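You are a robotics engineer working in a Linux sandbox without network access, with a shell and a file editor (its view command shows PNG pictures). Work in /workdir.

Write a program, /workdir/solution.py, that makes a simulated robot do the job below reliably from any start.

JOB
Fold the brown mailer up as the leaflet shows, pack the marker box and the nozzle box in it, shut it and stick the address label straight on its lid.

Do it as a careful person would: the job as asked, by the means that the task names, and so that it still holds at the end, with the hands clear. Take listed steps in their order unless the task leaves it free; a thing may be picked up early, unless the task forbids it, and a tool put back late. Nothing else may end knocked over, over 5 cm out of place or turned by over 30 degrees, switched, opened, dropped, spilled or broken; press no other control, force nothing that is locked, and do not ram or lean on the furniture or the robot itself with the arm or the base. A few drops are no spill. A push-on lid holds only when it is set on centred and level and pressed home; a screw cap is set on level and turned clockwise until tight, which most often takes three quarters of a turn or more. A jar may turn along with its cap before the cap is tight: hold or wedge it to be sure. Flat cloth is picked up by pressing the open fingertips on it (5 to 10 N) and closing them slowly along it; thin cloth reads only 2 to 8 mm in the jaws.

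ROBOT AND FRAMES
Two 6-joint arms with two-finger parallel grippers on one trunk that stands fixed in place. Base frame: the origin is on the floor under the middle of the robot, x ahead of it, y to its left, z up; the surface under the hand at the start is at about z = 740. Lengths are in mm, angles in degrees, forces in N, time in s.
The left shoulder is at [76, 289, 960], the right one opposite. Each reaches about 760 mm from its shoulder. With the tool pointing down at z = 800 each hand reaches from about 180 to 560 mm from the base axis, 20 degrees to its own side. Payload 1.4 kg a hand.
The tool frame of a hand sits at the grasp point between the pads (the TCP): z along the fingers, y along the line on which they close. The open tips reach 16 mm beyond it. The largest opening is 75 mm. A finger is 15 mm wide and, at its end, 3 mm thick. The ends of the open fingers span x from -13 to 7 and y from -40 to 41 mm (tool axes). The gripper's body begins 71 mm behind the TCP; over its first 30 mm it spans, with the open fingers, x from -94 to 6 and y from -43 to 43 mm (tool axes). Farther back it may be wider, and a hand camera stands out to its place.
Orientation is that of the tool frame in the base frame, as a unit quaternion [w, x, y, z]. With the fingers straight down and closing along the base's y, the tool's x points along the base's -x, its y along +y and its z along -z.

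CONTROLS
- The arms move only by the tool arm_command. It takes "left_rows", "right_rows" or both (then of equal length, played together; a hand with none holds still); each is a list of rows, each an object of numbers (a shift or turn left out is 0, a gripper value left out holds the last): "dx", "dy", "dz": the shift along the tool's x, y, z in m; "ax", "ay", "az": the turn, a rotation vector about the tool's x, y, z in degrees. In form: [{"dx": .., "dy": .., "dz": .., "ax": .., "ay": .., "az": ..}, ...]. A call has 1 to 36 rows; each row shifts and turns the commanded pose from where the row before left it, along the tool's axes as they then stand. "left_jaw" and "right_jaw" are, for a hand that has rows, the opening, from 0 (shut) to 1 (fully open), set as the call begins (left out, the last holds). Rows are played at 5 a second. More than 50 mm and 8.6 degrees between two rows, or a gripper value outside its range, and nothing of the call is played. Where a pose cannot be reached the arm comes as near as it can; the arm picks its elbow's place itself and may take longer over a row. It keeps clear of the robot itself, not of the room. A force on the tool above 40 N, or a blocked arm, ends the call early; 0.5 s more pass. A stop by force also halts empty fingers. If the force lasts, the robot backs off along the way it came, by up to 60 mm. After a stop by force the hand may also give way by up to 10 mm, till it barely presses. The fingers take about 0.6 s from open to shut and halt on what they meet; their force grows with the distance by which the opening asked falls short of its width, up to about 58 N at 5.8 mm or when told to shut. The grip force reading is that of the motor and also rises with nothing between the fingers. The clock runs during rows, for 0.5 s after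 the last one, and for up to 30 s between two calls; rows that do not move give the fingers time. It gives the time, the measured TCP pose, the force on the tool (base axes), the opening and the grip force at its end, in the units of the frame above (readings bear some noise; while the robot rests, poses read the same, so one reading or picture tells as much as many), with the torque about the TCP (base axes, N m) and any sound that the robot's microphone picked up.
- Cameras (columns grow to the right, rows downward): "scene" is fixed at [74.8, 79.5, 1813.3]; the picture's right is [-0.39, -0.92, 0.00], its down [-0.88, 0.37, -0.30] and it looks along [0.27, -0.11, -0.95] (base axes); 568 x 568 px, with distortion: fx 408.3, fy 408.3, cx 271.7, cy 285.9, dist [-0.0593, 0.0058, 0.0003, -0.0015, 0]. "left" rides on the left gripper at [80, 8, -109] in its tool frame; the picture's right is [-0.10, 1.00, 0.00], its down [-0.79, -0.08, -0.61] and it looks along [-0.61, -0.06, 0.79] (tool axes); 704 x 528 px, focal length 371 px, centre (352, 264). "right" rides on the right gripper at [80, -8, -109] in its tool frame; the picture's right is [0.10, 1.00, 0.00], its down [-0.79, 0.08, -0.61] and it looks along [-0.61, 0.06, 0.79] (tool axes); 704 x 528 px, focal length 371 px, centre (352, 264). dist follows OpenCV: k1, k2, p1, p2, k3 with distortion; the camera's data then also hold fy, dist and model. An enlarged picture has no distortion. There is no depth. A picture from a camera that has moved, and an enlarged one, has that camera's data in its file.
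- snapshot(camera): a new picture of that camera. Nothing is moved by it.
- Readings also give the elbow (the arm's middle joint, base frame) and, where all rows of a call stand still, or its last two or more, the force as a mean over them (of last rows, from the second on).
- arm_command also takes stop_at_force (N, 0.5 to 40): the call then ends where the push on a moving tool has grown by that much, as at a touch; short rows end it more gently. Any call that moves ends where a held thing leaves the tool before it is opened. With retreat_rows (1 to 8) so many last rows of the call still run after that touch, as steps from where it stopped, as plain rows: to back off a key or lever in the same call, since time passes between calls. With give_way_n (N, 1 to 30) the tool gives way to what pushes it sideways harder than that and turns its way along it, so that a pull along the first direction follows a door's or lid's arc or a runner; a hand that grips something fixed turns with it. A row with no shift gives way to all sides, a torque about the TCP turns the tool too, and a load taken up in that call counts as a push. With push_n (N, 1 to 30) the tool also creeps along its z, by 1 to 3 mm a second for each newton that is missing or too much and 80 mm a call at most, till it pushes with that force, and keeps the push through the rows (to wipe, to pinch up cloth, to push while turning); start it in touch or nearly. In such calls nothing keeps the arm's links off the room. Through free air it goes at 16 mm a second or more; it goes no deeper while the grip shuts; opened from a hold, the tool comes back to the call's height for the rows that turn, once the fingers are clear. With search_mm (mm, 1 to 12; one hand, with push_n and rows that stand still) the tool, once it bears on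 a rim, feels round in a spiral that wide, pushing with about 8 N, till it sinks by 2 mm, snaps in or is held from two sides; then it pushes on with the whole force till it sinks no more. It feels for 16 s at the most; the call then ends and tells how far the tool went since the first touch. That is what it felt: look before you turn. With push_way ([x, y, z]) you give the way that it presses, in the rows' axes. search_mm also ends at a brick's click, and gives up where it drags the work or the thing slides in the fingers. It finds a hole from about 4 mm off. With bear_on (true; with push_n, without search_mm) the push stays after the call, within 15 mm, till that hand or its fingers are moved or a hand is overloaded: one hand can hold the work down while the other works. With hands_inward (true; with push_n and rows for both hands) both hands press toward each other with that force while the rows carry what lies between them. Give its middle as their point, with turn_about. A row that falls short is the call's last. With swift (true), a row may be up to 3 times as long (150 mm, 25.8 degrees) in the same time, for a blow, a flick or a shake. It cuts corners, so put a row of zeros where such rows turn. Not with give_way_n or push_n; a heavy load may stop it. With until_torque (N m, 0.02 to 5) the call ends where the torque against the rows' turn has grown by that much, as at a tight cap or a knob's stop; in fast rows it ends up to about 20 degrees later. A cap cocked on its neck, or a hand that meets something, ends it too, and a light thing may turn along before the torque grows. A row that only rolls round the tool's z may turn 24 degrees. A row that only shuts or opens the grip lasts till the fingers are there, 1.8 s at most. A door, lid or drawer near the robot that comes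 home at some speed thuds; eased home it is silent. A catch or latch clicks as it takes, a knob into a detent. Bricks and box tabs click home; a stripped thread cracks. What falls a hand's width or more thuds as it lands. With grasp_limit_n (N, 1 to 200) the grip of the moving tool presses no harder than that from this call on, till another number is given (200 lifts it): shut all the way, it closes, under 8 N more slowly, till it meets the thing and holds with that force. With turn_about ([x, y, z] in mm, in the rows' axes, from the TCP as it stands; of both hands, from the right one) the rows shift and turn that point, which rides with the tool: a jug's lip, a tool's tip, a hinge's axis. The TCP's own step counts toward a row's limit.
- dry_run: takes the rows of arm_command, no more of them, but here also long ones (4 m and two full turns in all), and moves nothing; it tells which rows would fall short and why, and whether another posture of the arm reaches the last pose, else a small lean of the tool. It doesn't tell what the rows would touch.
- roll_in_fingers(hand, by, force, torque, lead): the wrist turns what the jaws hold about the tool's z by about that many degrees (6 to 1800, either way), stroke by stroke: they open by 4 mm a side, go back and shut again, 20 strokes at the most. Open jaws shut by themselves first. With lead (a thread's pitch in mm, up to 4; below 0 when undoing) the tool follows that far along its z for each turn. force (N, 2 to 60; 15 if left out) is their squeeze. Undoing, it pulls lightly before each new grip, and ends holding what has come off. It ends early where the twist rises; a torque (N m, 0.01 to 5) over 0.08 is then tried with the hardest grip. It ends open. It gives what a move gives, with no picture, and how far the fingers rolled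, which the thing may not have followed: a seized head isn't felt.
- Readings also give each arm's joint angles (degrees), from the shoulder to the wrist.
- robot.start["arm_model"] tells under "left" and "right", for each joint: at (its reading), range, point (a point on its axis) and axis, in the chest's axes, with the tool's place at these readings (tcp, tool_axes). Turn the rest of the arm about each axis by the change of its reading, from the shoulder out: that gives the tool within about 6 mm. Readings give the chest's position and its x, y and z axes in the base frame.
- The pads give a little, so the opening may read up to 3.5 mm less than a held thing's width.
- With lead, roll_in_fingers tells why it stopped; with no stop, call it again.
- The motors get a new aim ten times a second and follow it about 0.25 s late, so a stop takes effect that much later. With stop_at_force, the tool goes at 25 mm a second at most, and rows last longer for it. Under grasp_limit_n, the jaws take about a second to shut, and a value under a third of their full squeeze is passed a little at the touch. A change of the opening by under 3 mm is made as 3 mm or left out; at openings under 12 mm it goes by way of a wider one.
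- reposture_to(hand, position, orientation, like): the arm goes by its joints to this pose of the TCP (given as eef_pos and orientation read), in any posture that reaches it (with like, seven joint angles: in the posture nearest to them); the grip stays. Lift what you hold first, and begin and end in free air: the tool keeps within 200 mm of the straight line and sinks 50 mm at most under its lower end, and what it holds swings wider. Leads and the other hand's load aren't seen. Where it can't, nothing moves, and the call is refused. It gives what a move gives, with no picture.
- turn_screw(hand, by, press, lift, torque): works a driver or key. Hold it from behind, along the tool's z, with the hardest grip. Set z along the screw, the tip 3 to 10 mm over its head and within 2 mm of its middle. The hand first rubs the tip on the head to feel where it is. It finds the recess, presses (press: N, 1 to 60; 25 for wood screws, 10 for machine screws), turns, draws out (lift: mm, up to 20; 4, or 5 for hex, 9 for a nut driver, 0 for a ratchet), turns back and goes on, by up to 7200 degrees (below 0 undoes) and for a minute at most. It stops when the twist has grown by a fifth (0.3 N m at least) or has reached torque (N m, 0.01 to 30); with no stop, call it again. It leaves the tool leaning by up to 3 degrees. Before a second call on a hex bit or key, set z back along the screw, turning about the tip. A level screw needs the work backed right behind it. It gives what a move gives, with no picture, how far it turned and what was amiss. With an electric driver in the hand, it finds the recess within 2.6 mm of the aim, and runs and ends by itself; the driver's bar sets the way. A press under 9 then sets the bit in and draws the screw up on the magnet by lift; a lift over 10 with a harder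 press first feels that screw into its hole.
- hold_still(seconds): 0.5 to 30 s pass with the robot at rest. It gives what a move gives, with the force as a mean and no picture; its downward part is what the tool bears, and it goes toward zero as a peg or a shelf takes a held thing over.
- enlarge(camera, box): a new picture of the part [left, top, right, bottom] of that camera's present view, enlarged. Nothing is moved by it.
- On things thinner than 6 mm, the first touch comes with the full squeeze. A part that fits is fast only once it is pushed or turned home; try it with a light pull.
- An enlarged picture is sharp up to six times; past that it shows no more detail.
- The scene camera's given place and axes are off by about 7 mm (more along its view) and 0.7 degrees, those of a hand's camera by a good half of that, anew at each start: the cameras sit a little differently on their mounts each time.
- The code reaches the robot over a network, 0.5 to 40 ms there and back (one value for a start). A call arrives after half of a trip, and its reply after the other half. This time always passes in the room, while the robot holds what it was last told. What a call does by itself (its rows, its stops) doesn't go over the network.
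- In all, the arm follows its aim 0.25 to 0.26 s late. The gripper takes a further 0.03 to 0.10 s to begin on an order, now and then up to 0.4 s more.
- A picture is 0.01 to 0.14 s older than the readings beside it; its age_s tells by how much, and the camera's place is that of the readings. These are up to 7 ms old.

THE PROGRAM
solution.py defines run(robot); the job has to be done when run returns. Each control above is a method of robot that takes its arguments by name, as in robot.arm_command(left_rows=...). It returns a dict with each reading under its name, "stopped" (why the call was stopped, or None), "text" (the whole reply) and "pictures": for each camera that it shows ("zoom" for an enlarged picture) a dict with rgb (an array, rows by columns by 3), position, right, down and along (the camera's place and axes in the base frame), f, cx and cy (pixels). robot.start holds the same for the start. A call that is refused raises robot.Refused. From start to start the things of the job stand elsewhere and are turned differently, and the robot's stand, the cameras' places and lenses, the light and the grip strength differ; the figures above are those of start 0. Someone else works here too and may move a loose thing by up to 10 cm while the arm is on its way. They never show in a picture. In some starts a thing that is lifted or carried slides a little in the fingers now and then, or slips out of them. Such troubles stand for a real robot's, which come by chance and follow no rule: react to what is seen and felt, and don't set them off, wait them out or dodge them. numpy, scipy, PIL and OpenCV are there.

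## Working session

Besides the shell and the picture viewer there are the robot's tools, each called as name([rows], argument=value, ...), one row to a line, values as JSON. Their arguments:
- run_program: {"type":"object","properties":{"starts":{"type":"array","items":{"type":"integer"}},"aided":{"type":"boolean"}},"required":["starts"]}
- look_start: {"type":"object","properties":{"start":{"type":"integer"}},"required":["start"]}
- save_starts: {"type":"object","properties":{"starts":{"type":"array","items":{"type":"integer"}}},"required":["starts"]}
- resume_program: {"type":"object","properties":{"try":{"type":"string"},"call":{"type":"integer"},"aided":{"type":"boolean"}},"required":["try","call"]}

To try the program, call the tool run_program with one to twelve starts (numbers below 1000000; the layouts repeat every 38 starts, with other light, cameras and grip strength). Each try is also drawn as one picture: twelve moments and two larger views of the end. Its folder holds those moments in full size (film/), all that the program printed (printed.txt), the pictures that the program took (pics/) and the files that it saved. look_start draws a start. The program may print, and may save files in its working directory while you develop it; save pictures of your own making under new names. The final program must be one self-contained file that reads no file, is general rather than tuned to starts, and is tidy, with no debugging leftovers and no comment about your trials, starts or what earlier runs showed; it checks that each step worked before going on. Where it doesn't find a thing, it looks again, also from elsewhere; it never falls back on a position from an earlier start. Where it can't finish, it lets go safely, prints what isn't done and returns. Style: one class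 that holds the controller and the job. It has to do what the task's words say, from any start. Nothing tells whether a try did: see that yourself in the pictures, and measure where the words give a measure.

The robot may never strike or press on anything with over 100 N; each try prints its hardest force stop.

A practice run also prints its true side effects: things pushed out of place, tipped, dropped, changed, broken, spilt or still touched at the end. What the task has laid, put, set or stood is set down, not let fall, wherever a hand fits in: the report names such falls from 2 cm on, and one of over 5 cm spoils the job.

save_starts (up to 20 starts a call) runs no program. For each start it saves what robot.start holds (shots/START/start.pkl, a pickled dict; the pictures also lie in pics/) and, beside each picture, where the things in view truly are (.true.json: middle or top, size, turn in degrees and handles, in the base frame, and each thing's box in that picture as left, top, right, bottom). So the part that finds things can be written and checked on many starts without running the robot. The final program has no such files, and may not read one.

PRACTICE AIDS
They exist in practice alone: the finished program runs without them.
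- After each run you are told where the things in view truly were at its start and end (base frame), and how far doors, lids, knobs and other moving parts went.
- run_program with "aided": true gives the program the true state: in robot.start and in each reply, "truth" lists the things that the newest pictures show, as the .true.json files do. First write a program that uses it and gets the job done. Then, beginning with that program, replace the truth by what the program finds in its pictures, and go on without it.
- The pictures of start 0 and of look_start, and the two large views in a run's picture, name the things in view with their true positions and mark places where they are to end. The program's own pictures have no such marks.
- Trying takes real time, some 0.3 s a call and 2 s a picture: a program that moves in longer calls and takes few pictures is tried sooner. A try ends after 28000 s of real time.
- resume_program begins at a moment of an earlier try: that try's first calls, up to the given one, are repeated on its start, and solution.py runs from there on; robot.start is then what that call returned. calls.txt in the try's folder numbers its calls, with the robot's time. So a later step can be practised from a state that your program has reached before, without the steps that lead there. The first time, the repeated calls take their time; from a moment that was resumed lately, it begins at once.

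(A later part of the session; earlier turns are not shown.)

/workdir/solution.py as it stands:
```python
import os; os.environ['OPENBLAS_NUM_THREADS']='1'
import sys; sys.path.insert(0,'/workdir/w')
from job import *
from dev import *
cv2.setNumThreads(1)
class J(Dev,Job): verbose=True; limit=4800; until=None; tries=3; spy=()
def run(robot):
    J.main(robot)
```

```bash
cd /workdir; cat w/geo.py; cat w/dev.py; cat t/edge2.py; cat t/log.sh; cat t/st.py
```

```text
import copy
import re
from collections import Counter
from itertools import islice, product
from types import SimpleNamespace

import cv2
import numpy as np
from scipy.ndimage import map_coordinates
from scipy.spatial.transform import Rotation

X, Y, Z = np.eye(3)
O = np.zeros(3)
FREE = np.zeros(6)                               # no force and no moment
HANDS = ('left', 'right')
SIDE = {'left': -1, 'right': 1}
OTHER = {'left': 'right', 'right': 'left'}
TABLE = 740.
MID = 1.4                                        # half the card's thickness
STIFF = np.array([80, 80, 80, 10, 10, 10.])      # joint stiffness, N m / rad
DEAD = np.array([.39, .75, .55, .38, .38, .36])  # how far the joints lag by friction and play, degrees
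PLAY = np.array([.15, 0, 0, 0, 0, 0])            # the part of that lag which the readings do not show
LEAD = 11.5, 115                                 # an arm counts as blocked if a joint, or its tool, is led by much more
HOME = np.array([0, 30, 90, 40, 90, 0.])


# ---- geometry (mm, degrees)

def unit(v):
    v = np.asarray(v, float)
    return v / np.linalg.norm(v, axis=-1, keepdims=True)


def rot(v):
    """Rotation matrix of a rotation vector."""
    return cv2.Rodrigues(np.radians(np.asarray(v, float)))[0]


def rotvec(R):
    return np.degrees(Rotation.from_matrix(R).as_rotvec())


def pose(p, R=np.eye(3)):
    M = np.eye(4)
    M[:3, :3], M[:3, 3] = R, p
    return M


def nudge(d):
    """The pose of a shift d[:3] and a turn d[3:6]."""
    return pose(d[:3], rot(d[3:6]))


def flat(x, y, yaw, z=TABLE):
    return pose([x, y, z], rot(Z * yaw))


def yaw_of(M):
    return np.degrees(np.arctan2(M[1, 0], M[0, 0]))


def inv(M):
    return pose(-M[:3, 3] @ M[:3, :3], M[:3, :3].T)


def put(M, P):
    """Points P of the frame M, in that frame's parent."""
    return np.asarray(P, float) @ M[:3, :3].T + M[:3, 3]


def between(A, B, t):
    return pose(A[:3, 3] + (B[:3, 3] - A[:3, 3]) * t, A[:3, :3] @ rot(t * rotvec(A[:3, :3].T @ B[:3, :3])))


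def gap(A, B):
    return np.linalg.norm(A[:3, 3] - B[:3, 3]), np.linalg.norm(rotvec(A[:3, :3].T @ B[:3, :3]))


def frame(z, x):
    z = unit(z)
    x = unit(x - z * (x @ z))
    return np.c_[x, np.cross(z, x), z]


def tilt(camera, *leans):
    """Fingers down with the camera toward `camera`, then swung (toward, degrees) by each lean in turn."""
    R = frame(-Z, camera)
    for toward, degrees in leans:
        R = rot(unit(np.cross(-Z, toward)) * degrees) @ R
    return R


def heading(degrees):
    return rot(Z * degrees) @ X


def swung(u, angle, along, inward=0.):
    """A vector in a flap that points along u when flat and is raised by `angle`."""
    c, s = np.cos(np.radians(angle)), np.sin(np.radians(angle))
    return along * (u * c + Z * s) + inward * (Z * c - u * s)


def box_gap(centres, radii, box):
    """Least distance from spheres (last axis) to a box given as (pose, half sizes)."""
    M, half = box
    d = np.abs((centres - M[:3, 3]) @ M[:3, :3]) - half
    return (np.linalg.norm(np.maximum(d, 0), axis=-1) + np.minimum(d.max(-1), 0) - radii).min(-1)


# ---- an arm; its tool frame is taken at the fingertips

TIP = pose([0, 0, 16.])
FINGER_ENDS = np.array([[5.7, -39.5, -1.3], [5.7, 39.5, -1.3]])
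FINGERS = slice(13, 29)                          # among the spheres of bulk()
PLATFORM = pose([0, 0, 820]), np.array([160, 440, 74])


def arm_of(model, chest):
    used = [0, 1, 3, 4, 5, 6]
    points = put(chest, np.array(model['point'])[used])
    axes = unit(model['axis'][:2] + model['axis'][3:]) @ chest[:3, :3].T
    U, _, V = np.linalg.svd(np.array(model['tool_axes']).T)
    twists = np.zeros((6, 4, 4))
    for W, p, a in zip(twists, points, axes):
        W[:3, :3], W[:3, 3] = np.cross(np.eye(3), a), np.cross(p, a)
    return SimpleNamespace(zero=np.array(model['at'])[used], range=np.array(model['range'])[used], points=points,
                           axes=axes, twists=twists, tool=chest @ pose(model['tcp'], U @ V) @ TIP)


def chain(arm, q):
    """Tool pose, and a point and the direction of each joint's axis; q may hold many postures."""
    a = np.radians(q - arm.zero)[..., None, None]
    M = np.eye(4) + np.sin(a) * arm.twists + (1 - np.cos(a)) * (arm.twists @ arm.twists)
    for i in range(1, 6):
        M[..., i, :, :] = M[..., i - 1, :, :] @ M[..., i, :, :]
    R = M[..., :3, :3]
    return M[..., 5, :, :] @ arm.tool, (R @ arm.points[..., None])[..., 0] + M[..., :3, 3], (R @ arm.axes[..., None])[..., 0]


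def fk(arm, q):
    return chain(arm, q)[0]


def ik(arm, G, q, margin=4):
    """The posture nearest to q for the tool pose G, and how far it falls short."""
    weight = np.array([1, 1, 1, 3, 3, 3.])
    for _ in range(50):
        M, P, A = chain(arm, q)
        e = np.r_[G[:3, 3] - M[:3, 3], rotvec(G[:3, :3] @ M[:3, :3].T)] * weight
        if np.abs(e).max() < .03:
            break
        J = np.r_[np.radians(np.cross(A, M[:3, 3] - P)).T, A.T] * weight[:, None]
        step = np.linalg.solve(J.T @ J + .1 * np.eye(6), J.T @ e)
        last, q = q, np.clip(q + step * min(1, 20 / np.abs(step).max()), arm.range[:, 0] + margin, arm.range[:, 1] - margin)
        if np.abs(q - last).max() < 1e-3:
            break
    return q, np.linalg.norm(e)


def yielding(arm, q, load):
    """How far the soft joints give way under a force and moment (N, N mm) at the fingertips, and that as a share of LEAD."""
    M, P, A = chain(arm, q)
    levers = np.cross(A, M[:3, 3] - P)
    give = (levers @ load[:3] + A @ load[3:]) / 1000 / STIFF
    return np.degrees(give), max(np.degrees(np.abs(give).max()) / LEAD[0], np.linalg.norm(give @ levers) / LEAD[1])


def bulk(arm, q, jaw):
    """Centres and radii of spheres that fill the hand, the wrist, the forearm and the upper arm."""
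    M, P, A = chain(arm, q)
    wide = max(33, jaw / 2 + 17)
    hand = [(x, y, -92, 16) for x in (-78, -44, -10) for y in (-wide, 0, wide)]
    hand += [(-44, 0, -130, 33), (-44, 0, -170, 35), (85, 0, -133, 22), (45, 0, -115, 12)]
    finger = ((0, 1, -6, 6), (-6, 2, -20, 9), (-2, 4, -38, 8), (-23, 4, -38, 8),
              (-5, 9, -58, 11), (-26, 9, -58, 11), (-45, 9, -58, 11), (-70, 12, -70, 13))
    hand = np.array(hand + [(x, g * (jaw / 2 + y), z, r) for g in (-1, 1) for x, y, z, r in finger], float)
    shoulder, elbow, wrist = P[..., 1:2, :], P[..., 2:3, :], P[..., 3:4, :]
    motor = A[..., 4:5, :] * np.sign(arm.axes[4] @ (arm.points[4] - arm.points[5]))
    steps = np.linspace(0, 1, 5)[:, None]
    centres = [hand[:, :3] @ np.swapaxes(M[..., :3, :3], -1, -2) + M[..., None, :3, 3], P[..., 4:5, :] + motor * np.array([[12], [40]]),
               wrist + (elbow - wrist) * steps, elbow + (shoulder - elbow) * steps[1:4]]
    return np.concatenate(centres, -2), np.r_[hand[:, 3], 36, 36, 45, 40, 40, 45, 50, 45, 40, 40]


# ---- the things

def slab(outline, low, high, step=5):
    """A flat body: its corners, its bounding box, and points along its lower and upper rim with their directions."""
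    corners = np.array([[(x, y, z) for x, y in outline] for z in (low, high)], float)
    sides = np.roll(corners[0], -1, 0) - corners[0]
    counts = (np.linalg.norm(sides, axis=1) / step).astype(int)
    rim = np.array([a + side * (i + .5) / n for a, side, n in zip(corners[0], sides, counts) for i in range(n)])
    least, most = corners.min((0, 1)), corners.max((0, 1))
    return SimpleNamespace(corners=corners.reshape(-1, 3), centre=pose((least + most) / 2), half=(most - least) / 2,
                           rim=np.array([rim, rim + (high - low) * Z]), along=np.repeat(unit(sides), counts, 0))


def block(x, y, z, step=4):
    return slab([(x / 2, -y / 2), (x / 2, y / 2), (-x / 2, y / 2), (-x / 2, -y / 2)], -z / 2, z / 2, step)


def blank():
    """The mailer's panels. X runs to the right and Y toward the lid, from the middle of the bottom's underside."""
    def panel(parent, hinge, out, outline):
        return SimpleNamespace(parent=parent, out=out, hinge=out * hinge + MID * Z, **vars(slab(outline, 0, 2 * MID)))

    def whole(half):
        return half + [(-x, y) for x, y in half[::-1]]

    panels = {'bottom': panel(None, 0, X, whole([(93.2, -56.4), (93.2, 56.4)])),
              'front wall': panel('bottom', 56.4, -Y, whole([(3, -111), (9, -115), (12, -121.2), (89.9, -121.2), (89.9, -56.4)])),
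              'back wall': panel('bottom', 56.4, Y, whole([(89.9, 56.4), (89.9, 121.5)])),
              'lid': panel('back wall', 121.5, Y, whole([(82.3, 121.5), (82.3, 231)])),
              'tuck flap': panel('lid', 231, Y, whole([(77.5, 231), (77.5, 272), (75.5, 280), (72, 285), (65, 290), (57, 291)]))}
    ear = [(89.9, 59.5), (138, 59.5), (142, 64), (142, 103), (117, 117.5), (89.9, 119)]
    inner = [(228, 17), (230.7, 21), (230.7, 38), (228, 42), (228, 51), (165.1, 53.7)]
    sides = {'front ear': ('front wall', 89.9, [(x, -y) for x, y in ear]),
             'back ear': ('back wall', 89.9, ear),
             'outer wall': ('bottom', 93.2, [(93.2, -57.3), (158.3, -57.3), (158.3, 57.3), (93.2, 57.3)]),
             'wall top': ('outer wall', 158.3, [(158.3, -54), (165.1, -53.7), (165.1, 53.7), (158.3, 54)]),
             'inner wall': ('wall top', 165.1, inner + [(x, -y) for x, y in inner[::-1]]),
             'wing': ('lid', 82.3, [(82.3, 125), (96, 128), (108, 135), (120, 146), (129, 157), (138, 171), (138, 205), (82.3, 225.5)])}
    for side, g in SIDE.items():
        for name, (parent, hinge, outline) in sides.items():
            parent = f'{side} {parent}' if parent in sides else parent
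            panels[f'{side} {name}'] = panel(parent, hinge, g * X, [(g * x, y) for x, y in outline])
    return panels


PANELS = blank()
SPOT = np.array([22, 0, 66.5])                   # where the label goes, in the mailer's frame
BOXES = ('marker box', 'nozzle box')
# Each other thing: the height of its frame, and its bodies in that frame.
SHAPES = {'marker box': (TABLE + 18, [(np.eye(4), block(135, 48, 20))]),
          'nozzle box': (TABLE + 18, [(np.eye(4), block(75, 46, 20))]),
          'board': (TABLE + 4, [(np.eye(4), block(220, 170, 8))]),
          'label': (TABLE + 75, [(np.eye(4), block(50, 85, .2, 2))]),
          'feeder': (TABLE + 75, [(pose([0, 41, -38]), block(120, 118, 74))]),
          'leaflet': (TABLE, [(pose([0, 80, 133], rot(X * 59)), block(420, 310, 4, 12)), (pose([0, 95, 2]), block(420, 190, 4, 12))])}


def folded(M, angles):
    """The frame of each panel, for a mailer at M with these hinge angles."""
    frames = {None: M}
    for name, panel in PANELS.items():
        R = rot(np.array([panel.out[1], -panel.out[0], 0]) * angles.get(name, 0))
        frames[name] = frames[panel.parent] @ pose(panel.hinge - R @ panel.hinge, R)
    del frames[None]
    return frames


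def bodies(name, M, angles=None):
    """The (frame, slab) pairs that make up a thing at M."""
    if name == 'mailer':
        return [(F, PANELS[n]) for n, F in folded(M, angles).items()]
    return [(M @ F, body) for F, body in SHAPES[name][1]]


def corners_of(parts):
    return np.concatenate([put(F, body.corners) for F, body in parts])


def rims_of(parts):
    return np.concatenate([put(F, body.rim) for F, body in parts], 1)


# ---- pictures

def project(view, P):
    """Pixels of points, and pixels per mm at each."""
    Q = (P - view.C[:3, 3]) @ view.C[:3, :3]
    scale = view.f / np.maximum(Q[..., 2], 10)
    return Q[..., :2] * scale[..., None] + view.centre, scale


def sample(image, u, outside=0):
    return map_coordinates(image, [u[..., 1], u[..., 0]], order=1, cval=outside)


def silhouette(shape, parts, pixels):
    mask = np.zeros(shape, 'u1')
    for F, body in parts:
        hull = cv2.convexHull((np.clip(pixels(put(F, body.corners)), -2e4, 2e4) * 8).round().astype('i4'))
        cv2.fillConvexPoly(mask, hull, 1, shift=3)
    return mask


def likeness(rgb, name, scale=0):
    """How much each pixel looks like the thing: about 1 on it, 0 round it. A box's black end counts if the pixels per mm are given."""
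    r, g, b = cv2.GaussianBlur(rgb.astype('f4'), (0, 0), .8).transpose(2, 0, 1)
    light, pale = r + g + b + 40, np.minimum(np.minimum(r, g), b) - 90
    red, yellow = (r - g) / light, (g - b) / light
    if name in ('mailer', 'board'):
        return np.clip(np.minimum(red + yellow, 4 * yellow + .06) / .16, -.6, 1.25)
    if name == 'label':
        return np.clip(pale / 110, -.3, 1.3)
    if name == 'leaflet':
        return np.clip(pale / 50, 0, 1) * np.clip(np.minimum(2.2 - red / .022, 1.2 + red / .012), 0, 1)
    orange = np.min([(red + yellow - .21) / .07, (red - .07) / .04, (yellow - .06) / .06, (r - b - 70) / 30], 0)
    colour = orange if name == 'marker box' else (-red - .07) / .07
    if not scale:
        return np.clip(colour, 0, 1)

    def closed(image, size):
        return cv2.morphologyEx(image, cv2.MORPH_CLOSE, np.ones((int(size * min(scale, 4)) | 1,) * 2, 'u1'))

    black = np.minimum((.85 - light / closed(light, 32)) / .22, (.13 - red - yellow) / .05)
    return closed(np.clip(np.maximum(colour, black), 0, 1), 11)
import os, pickle, sys, time, traceback
from geo import *
np.set_printoptions(precision=1,suppress=True,linewidth=170)
def short(n): return ''.join(w[0] for w in n.split()) if 'wing' not in n and n!='lid' else n.replace('left ','l').replace('right ','r')
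class Dev:
    share=1; peeled=None; dabbed=straight=shifted=False; n=0; truth={}; T0=None; tries=2; limit=1500; verbose=False; until=None
    def log(s,*a):
        if not s.dry:
            with open('log.txt','a') as f: print(*a,file=f)
    def call(s,name,**k):
        try: r=super().call(name,**k)
        except Exception as e: s.n+=1; s.log('  REFUSED',s.n,name,str(e)[:200]); raise
        s.n+=1
        extra=[l for l in r.get('text','').split('\n') if not l.startswith(('time','left_','right_','chest','left joints','right joints','stops so far'))]
        if extra and name in('arm_command','hold_still','reposture_to'): s.log('  >>',s.n,' | '.join(extra)[:200])
        if name in('snapshot','enlarge'): s.truth={**s.truth,**{t['name'].replace('brown mailer ','').replace('lid wing','wing'):t for t in r.get('truth',[])}}
        return r
    def true(s,name='brown mailer',dy=0):
        t=s.truth.get(name)
        if t is None or s.T0 is None: return None
        return s.T0@flat(*t['centre'][:2],t['yaw']+dy,t['centre'][2])
    def err(s,M,name='brown mailer',dy=0):
        T=s.true(name,dy)
        if T is None: return '?'
        E=inv(T)@M; return '(%.0f,%.0f,%.1f)'%(*E[:2,3],(yaw_of(E)+90)%180-90)+(' tilt %d'%s.truth[name]['tilt'] if s.truth[name]['tilt'] else '')
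    def views(s,name,*a,**k):
        s.V=super().views(name,*a,**k); return s.V
    def fit(s,*a,**k):
        f=super().fit(*a,**k); s.fits=getattr(s,'fits',[])[-3:]+['%.2f/%d'%(f.share,f.met)]; return f
    def keep(s,tag,name=None):
        os.makedirs('ov',exist_ok=True)
        if s.V: cv2.imwrite(f'ov/{s.n}.jpg',np.hstack([overlay(s,v,name,size=400,tag=f'{s.n} {tag} {v.camera}') for v in s.V])[...,::-1])
        V=[SimpleNamespace(**{**vars(v),'rgb':cv2.imencode('.jpg',v.rgb,[1,95])[1],'hidden':cv2.imencode('.png',v.hidden)[1]}) for v in s.V]
        pickle.dump(dict(V=V,truth=s.truth,T0=s.T0,before=s.before,where=s.where,angles=s.angles,tag=tag),open(f'ov/{s.n}.pkl','wb'))
    def look(s,*hinges):
        if s.dry: return 0
        s.truth={}; s.fits=[]; s.before=(dict(s.where),dict(s.angles),hinges); t=time.process_time(); d=super().look(*hinges); tag=sys._getframe(1).f_code.co_name
        if tag=='verify': tag=sys._getframe(2).f_code.co_name
        if tag=='inspect': tag='step'
        A=' '.join('%s %d/%d'%(short(n),s.angles[n],t['now']) for n,t in s.truth.items() if n in s.angles and 'now' in t and (n in hinges or abs(t['now']-s.angles[n])>5))
        A+=''.join(' %s %d/?'%(short(n),s.angles[n]) for n in hinges if n not in s.truth)
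        s.log('  look',s.n,tag,''.join(v.camera[0] for v in s.V),'moved %.0f'%d,'M(%d,%d,%d)'%(*s.M[:2,3],yaw_of(s.M)),'err',s.err(s.M),*s.fits,A,'%.1fs'%(time.process_time()-t)); s.keep(tag,'mailer'); return d
    def locate(s,name,cameras):
        if s.dry: return
        s.truth={}; s.fits=[]; s.before=(dict(s.where),dict(s.angles),())
        try: super().locate(name,cameras)
        finally:
            s.log('  locate',s.n,name,''.join(v.camera[0] for v in s.V),'moved %.0f %.0f'%gap(s.before[0][name],s.where[name]),'err',s.err(s.where[name],*(('address label',0) if name=='label' else (name,90))),*s.fits); s.keep('locate',name)
    def grip(s,h,*a,**k):
        w=super().grip(h,*a,**k)
        if a[0]==0 or s.spy: s.log('  grip',s.n,h[0],a[0],'->',w,s.peek(h) if sys._getframe(1).f_code.co_name in s.spy else '')
        return w
    spy=()
    def peek(s,h):
        if s.dry: return ''
        s.truth={}; c=corners_of(s.parts('mailer')); v=s.shoot('scene',put(s.M,np.array([[x,y,z] for x in(-150,150) for y in(-80,120) for z in(0,100)])))
        os.makedirs('pk',exist_ok=True); cv2.imwrite(f'pk/{s.n}.jpg',v.rgb[...,::-1])
        A=' '.join('%s=%d'%(short(n),t['now']) for n,t in s.truth.items() if n in s.angles and 'now' in t and abs(t['now']-s.angles[n])>2.5)
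        for d in HANDS:
            N=[f'{d} {n}' for n in('outer wall','wall top','inner wall')]
            if all(n in s.truth for n in N) and s.truth[N[2]]['now']>60:
                a={n:s.truth[n]['now'] for n in N}; P=put(folded(np.eye(4),a)[N[2]],[SIDE[d]*230.7,0,MID]); A+=' [%.1f %.1f %.1f tab x%.1f z%.1f]'%(*a.values(),abs(P[0]),P[2])
        T=s.true(); 
        if T is None: return A
        E=inv(s.M)@T; return 'z%.1f | %s M(%.0f,%.0f,%.0f;%.1f,%d)'%(s.at(h)[2,3],A,*E[:2,3],E[2,3]-(inv(s.M)@s.T0@flat(400,0,0,741))[2,3],yaw_of(E),s.truth['brown mailer']['tilt'])
    def move(s,h,*a,**k):
        super().move(h,*a,**k)
        if s.verbose and not s.dry:
            f=sys._getframe(1); s.log('    ',s.n,f.f_code.co_name,f.f_lineno,h[0],'at',s.at(h)[:3,3],'lag',(s.meant(h)-s.at(h))[:3,3],'w',s.reading[h+'_width'],'lead %.1f'%np.abs(s.sent[h]-s.joints(h)).max(),s.peek(h) if f.f_code.co_name in s.spy else '')
    def travel(s,h,*a,**k):
        super().travel(h,*a,**k)
        if 'travel' in s.spy and not s.dry: s.log('    ',s.n,'travel',sys._getframe(1).f_code.co_name,h[0],s.peek(h))
    def calibrate(s):
        super().calibrate(); t=s.truth.get('brown mailer')
        if t: s.T0=s.M@inv(flat(*t['centre'][:2],t['yaw']))
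        s.log('cal',s.n,'M',s.M[:2,3],round(yaw_of(s.M)),'table',np.array(s.table),'res',np.sort(np.linalg.norm(s.res[36:-8].reshape(-1,6),axis=1))[[-1,-2,-3,-10]],len(s.res[36:-8])//6,'tips',np.abs(s.res[-8:]).max().round(1))
    def adjust(s,*a):
        s.res=super().adjust(*a); return s.res
    def discover(s,*names,**k):
        s.V=[]; s.before=(dict(s.where),dict(s.angles),())
        try: super().discover(*names,**k)
        finally:
            s.log('discover',s.n,*[f"{short(n)} {s.where[n][:2,3].round()} {yaw_of(s.where[n]):.0f} "+(s.err(s.where[n],*(('address label',0) if n=='label' else (n,90))) if n in('label',*BOXES) else '') for n in names if n in s.where]); s.keep('discover')
    def find(s,views,*a,**k):
        s.V=views; return super().find(views,*a,**k)
    def arrange(s,*a):
        t0=time.process_time(); w=super().arrange(*a)
        s.log('  way',*[('(%d,%d,%d)'%(*x[:2,3],round(yaw_of(x))) if isinstance(x,np.ndarray) and x.ndim==2 else x) for x in w],'%.0fs'%(time.process_time()-t0)); return w
    def withdraw(s):
        e=sys.exc_info()[1]; super().withdraw()
    def expect(s,fact,trouble):
        if not fact: s.log('  !!',s.n,trouble)
        super().expect(fact,trouble)
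    def work(s):
        tries=[]
        while step:=next(s.steps(),None):
            s.mark(step[0])
            if time.time()-s.began>s.limit or (s.until and s.until in step[0]): s.log('STOP'); return
            tries.append((step[0],s.step(*step)))
            if tries.count(tries[-1])>=s.tries+(tries[-1][1] in('carry','drag')) and (next(s.steps(),None) or [0])[0]==step[0]: s.mark('GAVE UP'); return
        s.mark('DONE' if s.straight else 'DONE but crooked'); s.log('  label',s.true('address label') is not None and (inv(s.true())@s.true('address label'))[:3,3], s.true('address label') is not None and round(yaw_of(inv(s.true())@s.true('address label')),1))
    def save(s):
        os.makedirs('st',exist_ok=True); pickle.dump({k:v for k,v in s.__dict__.items() if k not in('robot','V','reading')},open(f'st/{s.n}.pkl','wb'))
    def mark(s,tag): s.wait(.5); s.save(); s.log('==',s.n,tag,'t=%d real=%d cpu=%d'%(s.reading['time'],time.time()-s.began,time.process_time()))
    @classmethod
    def resume(c,robot,run,n):
        s=c.__new__(c); s.__dict__=pickle.load(open(f'/workdir/runs/{run}/st/{n}.pkl','rb')); s.robot=robot; s.reading=robot.start; s.began=time.time()
        for k in('tries','limit','verbose','until','spy'): s.__dict__.pop(k,None)
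        return s
    @classmethod
    def main(c,robot,run=None,n=None):
        import contextlib
        if run: s=c.resume(robot,run,n)
        else: s=c(robot); s.began=time.time()
        class Out:
            def write(o,t):
                if t.strip(): s.log('  PRINT',t.strip())
            def flush(o): pass
        with contextlib.redirect_stdout(Out()):
            try:
                if not run: s.prepare()
                s.work()
            except Exception: s.log(traceback.format_exc()[-900:])
def overlay(s,v,name=None,M=None,angles=None,size=None,tag=''):
    im=v.rgb.copy(); im[cv2.morphologyEx(v.hidden,cv2.MORPH_GRADIENT,np.ones((2,2),'u1'))>0]=(255,0,255)
    for nm in ([name] if name else s.where):
        if nm not in s.where: continue
        parts=bodies(nm,s.where[nm] if M is None else M,angles or s.angles); l,i,o=s.contour(v,parts)
        for u in project(v,rims_of(parts)[l,i])[0]: cv2.circle(im,(u*8).round().astype(int).tolist(),10,(0,255,0),-1,cv2.LINE_AA,3)
    if size: im=cv2.resize(im,(int(size*im.shape[1]/im.shape[0]),size),interpolation=cv2.INTER_AREA)
    cv2.putText(im,tag,(3,14),0,.5,(255,255,0),1); return im
def sheet(ims,cols,out='/tmp/m.png'):
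    h=max(i.shape[0] for i in ims); w=max(i.shape[1] for i in ims); W=np.zeros((h*((len(ims)-1)//cols+1),w*cols,3),'u1')
    for k,i in enumerate(ims): W[k//cols*h:k//cols*h+i.shape[0],k%cols*w:k%cols*w+i.shape[1]]=i
    cv2.imwrite(out,W[...,::-1])
def load(path):
    D=pickle.load(open(path,'rb'))
    for v in D['V']: v.rgb=cv2.imdecode(v.rgb,1); v.hidden=cv2.imdecode(v.hidden,0)
    return D
import sys,json,os; sys.path.insert(0,'/workdir/t')
from st import *
E=pickle.load(open('/workdir/t/edges.pkl','rb'))
def calviews(run):
    N=sorted(int(f.split('/')[-1][:-4]) for f in glob.glob(f'/workdir/runs/{run}/st/*.pkl')); s=st(run,N[0]); s.dry=None
    F=sorted(glob.glob(f'/workdir/runs/{run}/pics/*.json')); F=[f for f in F if 'true' not in f][6:26]; V=[]; parked=dict(s.goal)
    for f in F:
        p=json.load(open(f)); p['rgb']=cv2.imread(f[:-4]+'png')[...,::-1].copy(); c=f.split('_')[-1][:-5].replace('zoom','scene'); s.goal=dict(parked)
        U,_,W=np.linalg.svd(np.c_[p['right'],p['down'],p['along']]); G=pose(p['position'],U@W)
        v=SimpleNamespace(camera=c,rgb=p['rgb'],f=p['f'],centre=np.array([p['cx'],p['cy']]),seat=G if c=='scene' else s.lens[c].seat,q=None)
        if c!='scene':
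            v.q=min((ik(s.arm[c],G@inv(v.seat),np.array(x,float),-5) for x in (HOME,[40,30,90,0,90,60],[-40,30,90,0,90,-60])),key=lambda r:r[1])[0]; s.goal[c]=v.q
        v.C=s.eye(v,v.q); t=s.table; s.table=(160,1100); s.hide(v,['leaflet','board'][:1] if c!='scene' else ()); s.table=t; V.append(v)
    return s,V
def profile(s,V):
    ahead=np.arange(160,1100,3.)
    grid,sums=np.array([[(x,y,TABLE) for y in range(-300,301,10)] for x in ahead]),np.zeros((2,len(ahead)))
    for view in V:
        u=project(view,grid)[0]
        seen=sample(view.hidden|silhouette(view.hidden.shape,s.parts('mailer','leaflet'),lambda P:project(view,P)[0]),u,1)==0
        r,g,b=(sample(view.rgb[...,c].astype('f4'),u) for c in range(3))
        green=(g-r)/(r+g+b+40)
        sums+=(seen*np.clip(green,-.03,.03)).sum(1),seen.sum(1)
    return ahead,sums
if __name__=='__main__':
    import matplotlib; matplotlib.use('Agg'); import matplotlib.pyplot as P
#!/bin/bash
r=$1; shift
for k in "$@"; do echo "--- $k"; grep -E "^==|way|!!|>>|PRINT|Error|look.*step|STOP|File|locate" runs/${r}_start$k/log.txt | awk '/^==/{printf "\n%s %s", $2, $(NF-2); next} {sub(/^ +/,""); sub(/look [0-9]+ step /,""); sub(/PRINT Trouble while trying to [a-z ]*:/,"T:"); printf " | %s", substr($0,1,130)}' | sed -e 's/ moved / mv/g' -e 's/ [0-9.]*s |/ |/g' -e 's/ [0-9.]*s$//'; echo; done
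import sys,glob; sys.path.insert(0,'/workdir/t')
from why import *
np.set_printoptions(precision=0,suppress=True,linewidth=170)
def st(run,n=None):
    N=sorted(int(f.split('/')[-1][:-4]) for f in glob.glob(f'/workdir/runs/{run}/st/*.pkl')); n=n or N[-1]
    s=J.__new__(J); s.__dict__=pickle.load(open(f'/workdir/runs/{run}/st/{n}.pkl','rb')); s.log=[]; s.reading={'left_width':75,'right_width':75}; return s
def show(s):
    print(np.array(s.table),{n:(*map(int,M[:2,3]),round(yaw_of(M))) for n,M in s.where.items()})
    pts=rims_of(bodies('mailer',np.eye(4),s.angles))[0,::2]; print(' here',round(s.room(s.M,pts)))
    name,h,ways=next(s.steps())
    for w in ways: print(' ',w,why(s,s.M,*w))
if __name__=='__main__':
    for a in sys.argv[1:]: print(a); show(st(*a.split('/')))
```

```bash
cd /workdir; cat build.py; awk '/^== 487/,0' runs/081_start97/log.txt | head -90 | cut -c1-170
```

```text
import re,sys
W='/workdir/w/'
head='''"""Folds the brown mailer, packs the marker box and the nozzle box, shuts the lid and sticks the address label on.

The mailer is kept as a model of hinged panels, which is fitted to the pictures before and after each step. The flat blank also
serves to calibrate the arms and cameras. Each step is rehearsed on the model first, and the mailer is shifted to where it works.
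"""
'''
geo=open(W+'geo.py').read().rstrip()
parts=[]
for f in('ctl','eye','ops','lid','job'):
    s=open(W+f+'.py').read(); s=s[s.index('\n',s.index('\nclass ')+1)+1:].rstrip(); parts.append(s)
out=head+geo+'\n\n\nclass MailerJob:\n    """The controller of both arms and the job that they do."""\n\n'+'\n\n'.join(parts)+'\n\n\ndef run(robot):\n    MailerJob(robot).run()\n'
open(sys.argv[1] if len(sys.argv)>1 else '/workdir/solution.py','w').write(out); print(len(out.split('\n')),'lines; longest',max(map(len,out.split('\n'))))
== 487 lock the first side wall t=807 real=1921 cpu=73
  way side_wall left 0s
  look 491 swing slr moved 1 M(377,-91,-95) err (0,-0,-0.6) 0.97/283  0.1s
     492 swing 212 r at [91.6 59.5 32.7] lag [0.  2.9 2.2] w 25.9 lead 0.9 
  grip 495 r 0 -> 2.2 
     496 swing 215 r at [92.6 32.8 25.6] lag [-0.9  1.6  1.8] w 2.2 lead 0.9 
     498 bear 37 r at [91.7 32.9 62.9] lag [-0.1  1.6  2.5] w 2.2 lead 1.1 
     499 heave 270 l at [-237.3   21.4    3. ] lag [2.6 2.6 2.7] w 0.0 lead 1.4 
     502 heave 272 l at [-222.    23.    19.3] lag [ 9.2 -0.2  4.4] w 0.0 lead 1.8 
     503 bear 37 r at [93.6 35.3 28.4] lag [-2.  -0.8 -1. ] w 2.2 lead 0.9 
     504 bear 37 r at [92.8 30.9 23.5] lag [-1.1  3.6  3.9] w 2.2 lead 8.4 
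     505 heave 275 l at [-147.6    9.2  100.2] lag [-6.2 -3.2 -6.2] w 0.0 lead 1.0 
     506 heave 277 l at [-152.1    9.    98.6] lag [-8.3 -3.  -7. ] w 14.1 lead 0.6 
     507 heave 277 l at [-162.     9.1   94.7] lag [-6.8 -3.1 -6.2] w 32.0 lead 0.8 
     508 heave 277 l at [-170.1    8.3   91.7] lag [-7.2 -2.3 -6.3] w 49.9 lead 0.6 
     509 heave 278 l at [-83.5  -6.2  62.5] lag [ 6.2 12.2 16.7] w 49.9 lead 1.4 
     510 roll 300 l at [-87.4  -3.1  31.8] lag [14.8 13.1 17.8] w 49.9 lead 1.7 
     511 roll 302 l at [-93.5   4.4  38.6] lag [ 8.9  7.6 11.4] w 25.0 lead 1.6 
     513 roll 304 l at [-93.3  20.5  18.4] lag [6.8 5.5 7.6] w 25.0 lead 0.8 
     514 latch 313 l at [-93.4  26.2  16.4] lag [3.4 1.8 2.6] w 15.0 lead 0.8 
     516 latch 315 l at [-97.1  23.3  -1.4] lag [ 7.1  4.7 15.4] w 10.6 lead 9.8 
     517 latch 313 l at [-94.3  31.4  17.8] lag [ 4.3 -3.4  1.2] w 14.7 lead 0.9 
     519 latch 315 l at [-97.7  22.7  -0.5] lag [ 7.7  5.3 14.5] w 9.9 lead 9.3 
     520 latch 313 l at [-94.1  31.5  18.9] lag [ 4.1 -3.5  0.1] w 14.7 lead 0.8 
     522 latch 315 l at [-99.9  21.4  -0.5] lag [ 9.9  6.6 14.5] w 11.5 lead 8.8 
     523 latch 313 l at [-95.3  31.9  19.3] lag [ 5.3 -3.9 -0.3] w 14.4 lead 1.1 
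     525 latch 315 l at [-96.4  24.8  -0.9] lag [ 6.4  3.2 14.9] w 9.6 lead 10.1 
     526 latch 313 l at [-95.2  30.2  19.5] lag [ 5.2 -2.2 -0.5] w 14.4 lead 1.4 
     528 latch 315 l at [-99.2  21.7  -0.8] lag [ 9.2  6.3 14.8] w 9.9 lead 9.1 
     529 latch 313 l at [-94.2  31.7  19.5] lag [ 4.2 -3.7 -0.5] w 15.0 lead 0.8 
     531 latch 315 l at [-98.4  21.2  -0.7] lag [ 8.4  6.8 14.7] w 10.6 lead 9.3 
     532 latch 313 l at [-95.9  31.7  18.5] lag [ 5.9 -3.7  0.5] w 15.4 lead 1.2 
     534 latch 315 l at [-100.9   22.5   -2.8] lag [10.9  5.5 16.8] w 12.2 lead 10.4 
     535 latch 313 l at [-94.9  32.1  18.2] lag [ 4.9 -4.1  0.8] w 15.0 lead 0.9 
     537 latch 315 l at [-99.   22.2  -0.4] lag [ 9.   5.8 14.4] w 9.9 lead 9.4 
     538 latch 313 l at [-95.8  31.6  17.8] lag [ 5.8 -3.6  1.2] w 15.0 lead 1.0 
     540 latch 315 l at [-100.4   20.9   -0.6] lag [10.4  7.1 14.6] w 10.9 lead 9.1 
     541 latch 313 l at [-96.1  31.4  19.6] lag [ 6.1 -3.4 -0.6] w 14.7 lead 1.4 
     543 latch 315 l at [-97.   29.2   1. ] lag [ 7.  -1.2 13. ] w 9.9 lead 11.3 
     544 latch 313 l at [-97.3  28.4  17.9] lag [ 7.3 -0.4  1.1] w 15.0 lead 1.6 
     546 latch 315 l at [-100.9   21.    -1.1] lag [10.9  7.  15.1] w 10.6 lead 9.2 
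     547 latch 313 l at [-95.5  31.   18.6] lag [ 5.5 -3.   0.4] w 14.4 lead 1.1 
     549 latch 315 l at [-98.3  28.2   1.7] lag [ 8.3 -0.2 12.3] w 9.9 lead 11.0 
     550 latch 313 l at [-95.6  31.   17.5] lag [ 5.6 -3.   1.5] w 15.0 lead 1.1 
     552 latch 315 l at [-101.4   21.8   -0.8] lag [11.4  6.2 14.8] w 10.9 lead 9.8 
     553 latch 313 l at [-97.2  29.6  18.7] lag [ 7.2 -1.6  0.3] w 14.7 lead 1.7 
     555 latch 315 l at [-101.5   20.8   -0.4] lag [11.5  7.2 14.4] w 10.2 lead 9.3 
     556 latch 313 l at [-96.7  31.   19.9] lag [ 6.7 -3.  -0.9] w 15.4 lead 1.4 
     558 latch 315 l at [-98.2  26.7   2.7] lag [ 8.2  1.3 11.3] w 9.6 lead 10.6 
     559 latch 313 l at [-96.5  30.3  18.1] lag [ 6.5 -2.3  0.9] w 14.7 lead 1.4 
     561 latch 315 l at [-100.5   23.6   -3. ] lag [10.5  4.4 17. ] w 10.6 lead 10.0 
     562 latch 313 l at [-96.2  29.8  18.5] lag [ 6.2 -1.8  0.5] w 14.7 lead 1.4 
     564 latch 315 l at [-101.8   21.    -2.1] lag [11.8  7.  16.1] w 11.2 lead 9.7 
     565 latch 313 l at [-96.9  29.4  19.8] lag [ 6.9 -1.4 -0.8] w 15.4 lead 1.6 
     567 latch 315 l at [-102.    21.    -1.6] lag [12.   7.  15.6] w 10.2 lead 9.5 
     568 latch 313 l at [-97.3  29.9  19.3] lag [ 7.3 -1.9 -0.3] w 15.0 lead 1.4 
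     570 latch 315 l at [-101.9   25.9    1.2] lag [11.9  2.1 12.8] w 11.2 lead 10.4 
     571 latch 313 l at [-98.1  30.3  19.6] lag [ 8.1 -2.3 -0.6] w 15.0 lead 1.6 
     573 latch 315 l at [-102.5   20.2   -0.7] lag [12.5  7.8 14.7] w 9.9 lead 9.2 
  !! 575 the left wall did not click home
     577 lift 281 l at [-99.9  31.6 106.1] lag [ 9.9 -3.6 -2.1] w 69.8 lead 1.9 
  PRINT Trouble while trying to lock the first side wall: the left wall did not click home.
     578 bear 37 r at [88.1 33.6 27.1] lag [3.6 0.9 0.3] w 2.2 lead 0.9 
     580 lift 281 r at [94.4  1.3 77.1] lag [-0.2  1.1  1. ] w 16.0 lead 1.2 
  look 587 step slr moved 10 M(372,-87,-93) err (1,1,-0.6) 0.76/237 0.96/280 riw -1/0 rwt 2/0 row -1/0 liw 60/0 bw 43/43 low 0/? lwt 16/? 1.0s
== 588 lock the first side wall t=1033 real=2705 cpu=76
  way side_wall left 0s
  look 592 swing slr moved 1 M(373,-87,-93) err (0,1,-0.6) 0.95/301 lbe 84/71 0.2s
     593 swing 212 r at [91.  57.4 33.1] lag [0.7 2.6 2.1] w 25.9 lead 0.6 
  grip 596 r 0 -> 2.2 
     597 swing 215 r at [92.6 34.  26.6] lag [-0.9  0.5  0.8] w 2.2 lead 1.0 
     598 bear 37 r at [91.1 31.6 24.4] lag [0.6 2.9 3. ] w 2.2 lead 8.1 
     600 gather 291 l at [-107.8    6.3   54.7] lag [ 5.1 -0.3 -0.6] w 74.6 lead 1.4 
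     601 gather 292 l at [-60.6   6.   75.6] lag [-4.2 -0.  -7.5] w 74.6 lead 1.6 
     602 gather 294 l at [-65.2   6.2  72. ] lag [-4.9 -0.2 -7. ] w 61.8 lead 1.4 
     603 roll 300 l at [-89.1  -2.3  35.1] lag [16.4 12.3 14.6] w 49.6 lead 1.6 
     604 roll 302 l at [-95.    4.   40.8] lag [10.5  8.   9.2] w 24.6 lead 1.9 
     606 roll 304 l at [-95.7  20.8  20.5] lag [9.2 5.2 5.5] w 24.6 lead 1.5 
     607 latch 313 l at [-97.2  26.   17.9] lag [7.2 2.  1.1] w 14.7 lead 1.4 
     609 latch 315 l at [-101.1   24.     1.2] lag [11.1  4.  12.8] w 11.5 lead 10.1 
     610 latch 313 l at [-96.8  30.1  19.6] lag [ 6.8 -2.1 -0.6] w 15.4 lead 1.8 
     612 latch 315 l at [-97.3  24.6   3.3] lag [ 7.3  3.4 10.7] w 9.3 lead 10.9 
     613 latch 313 l at [-96.   30.6  19.8] lag [ 6.  -2.6 -0.8] w 15.4 lead 1.7 
     615 latch 315 l at [-100.1   29.1    9.4] lag [10.1 -1.1  4.6] w 12.2 lead 10.4 
     616 latch 313 l at [-94.7  32.6  20.7] lag [ 4.7 -4.6 -1.7] w 15.0 lead 1.2 
     618 latch 315 l at [-101.2   21.     1.5] lag [11.2  7.  12.5] w 10.6 lead 9.1 
     619 latch 313 l at [-95.2  32.9  22.1] lag [ 5.2 -4.9 -3.1] w 15.4 lead 1.3 
     621 latch 315 l at [-98.1  27.2   5.7] lag [8.1 0.8 8.3] w 10.2 lead 11.1 
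  >> 622 stopped in row 2 (left hand): the force on the tool passed its limit at 40 N (the readings are from after the stop); the commanded pose is now the measured one
     623 latch 313 l at [-93.4  24.1  13.5] lag [3.4 3.9 5.5] w 15.4 lead 1.7 
```

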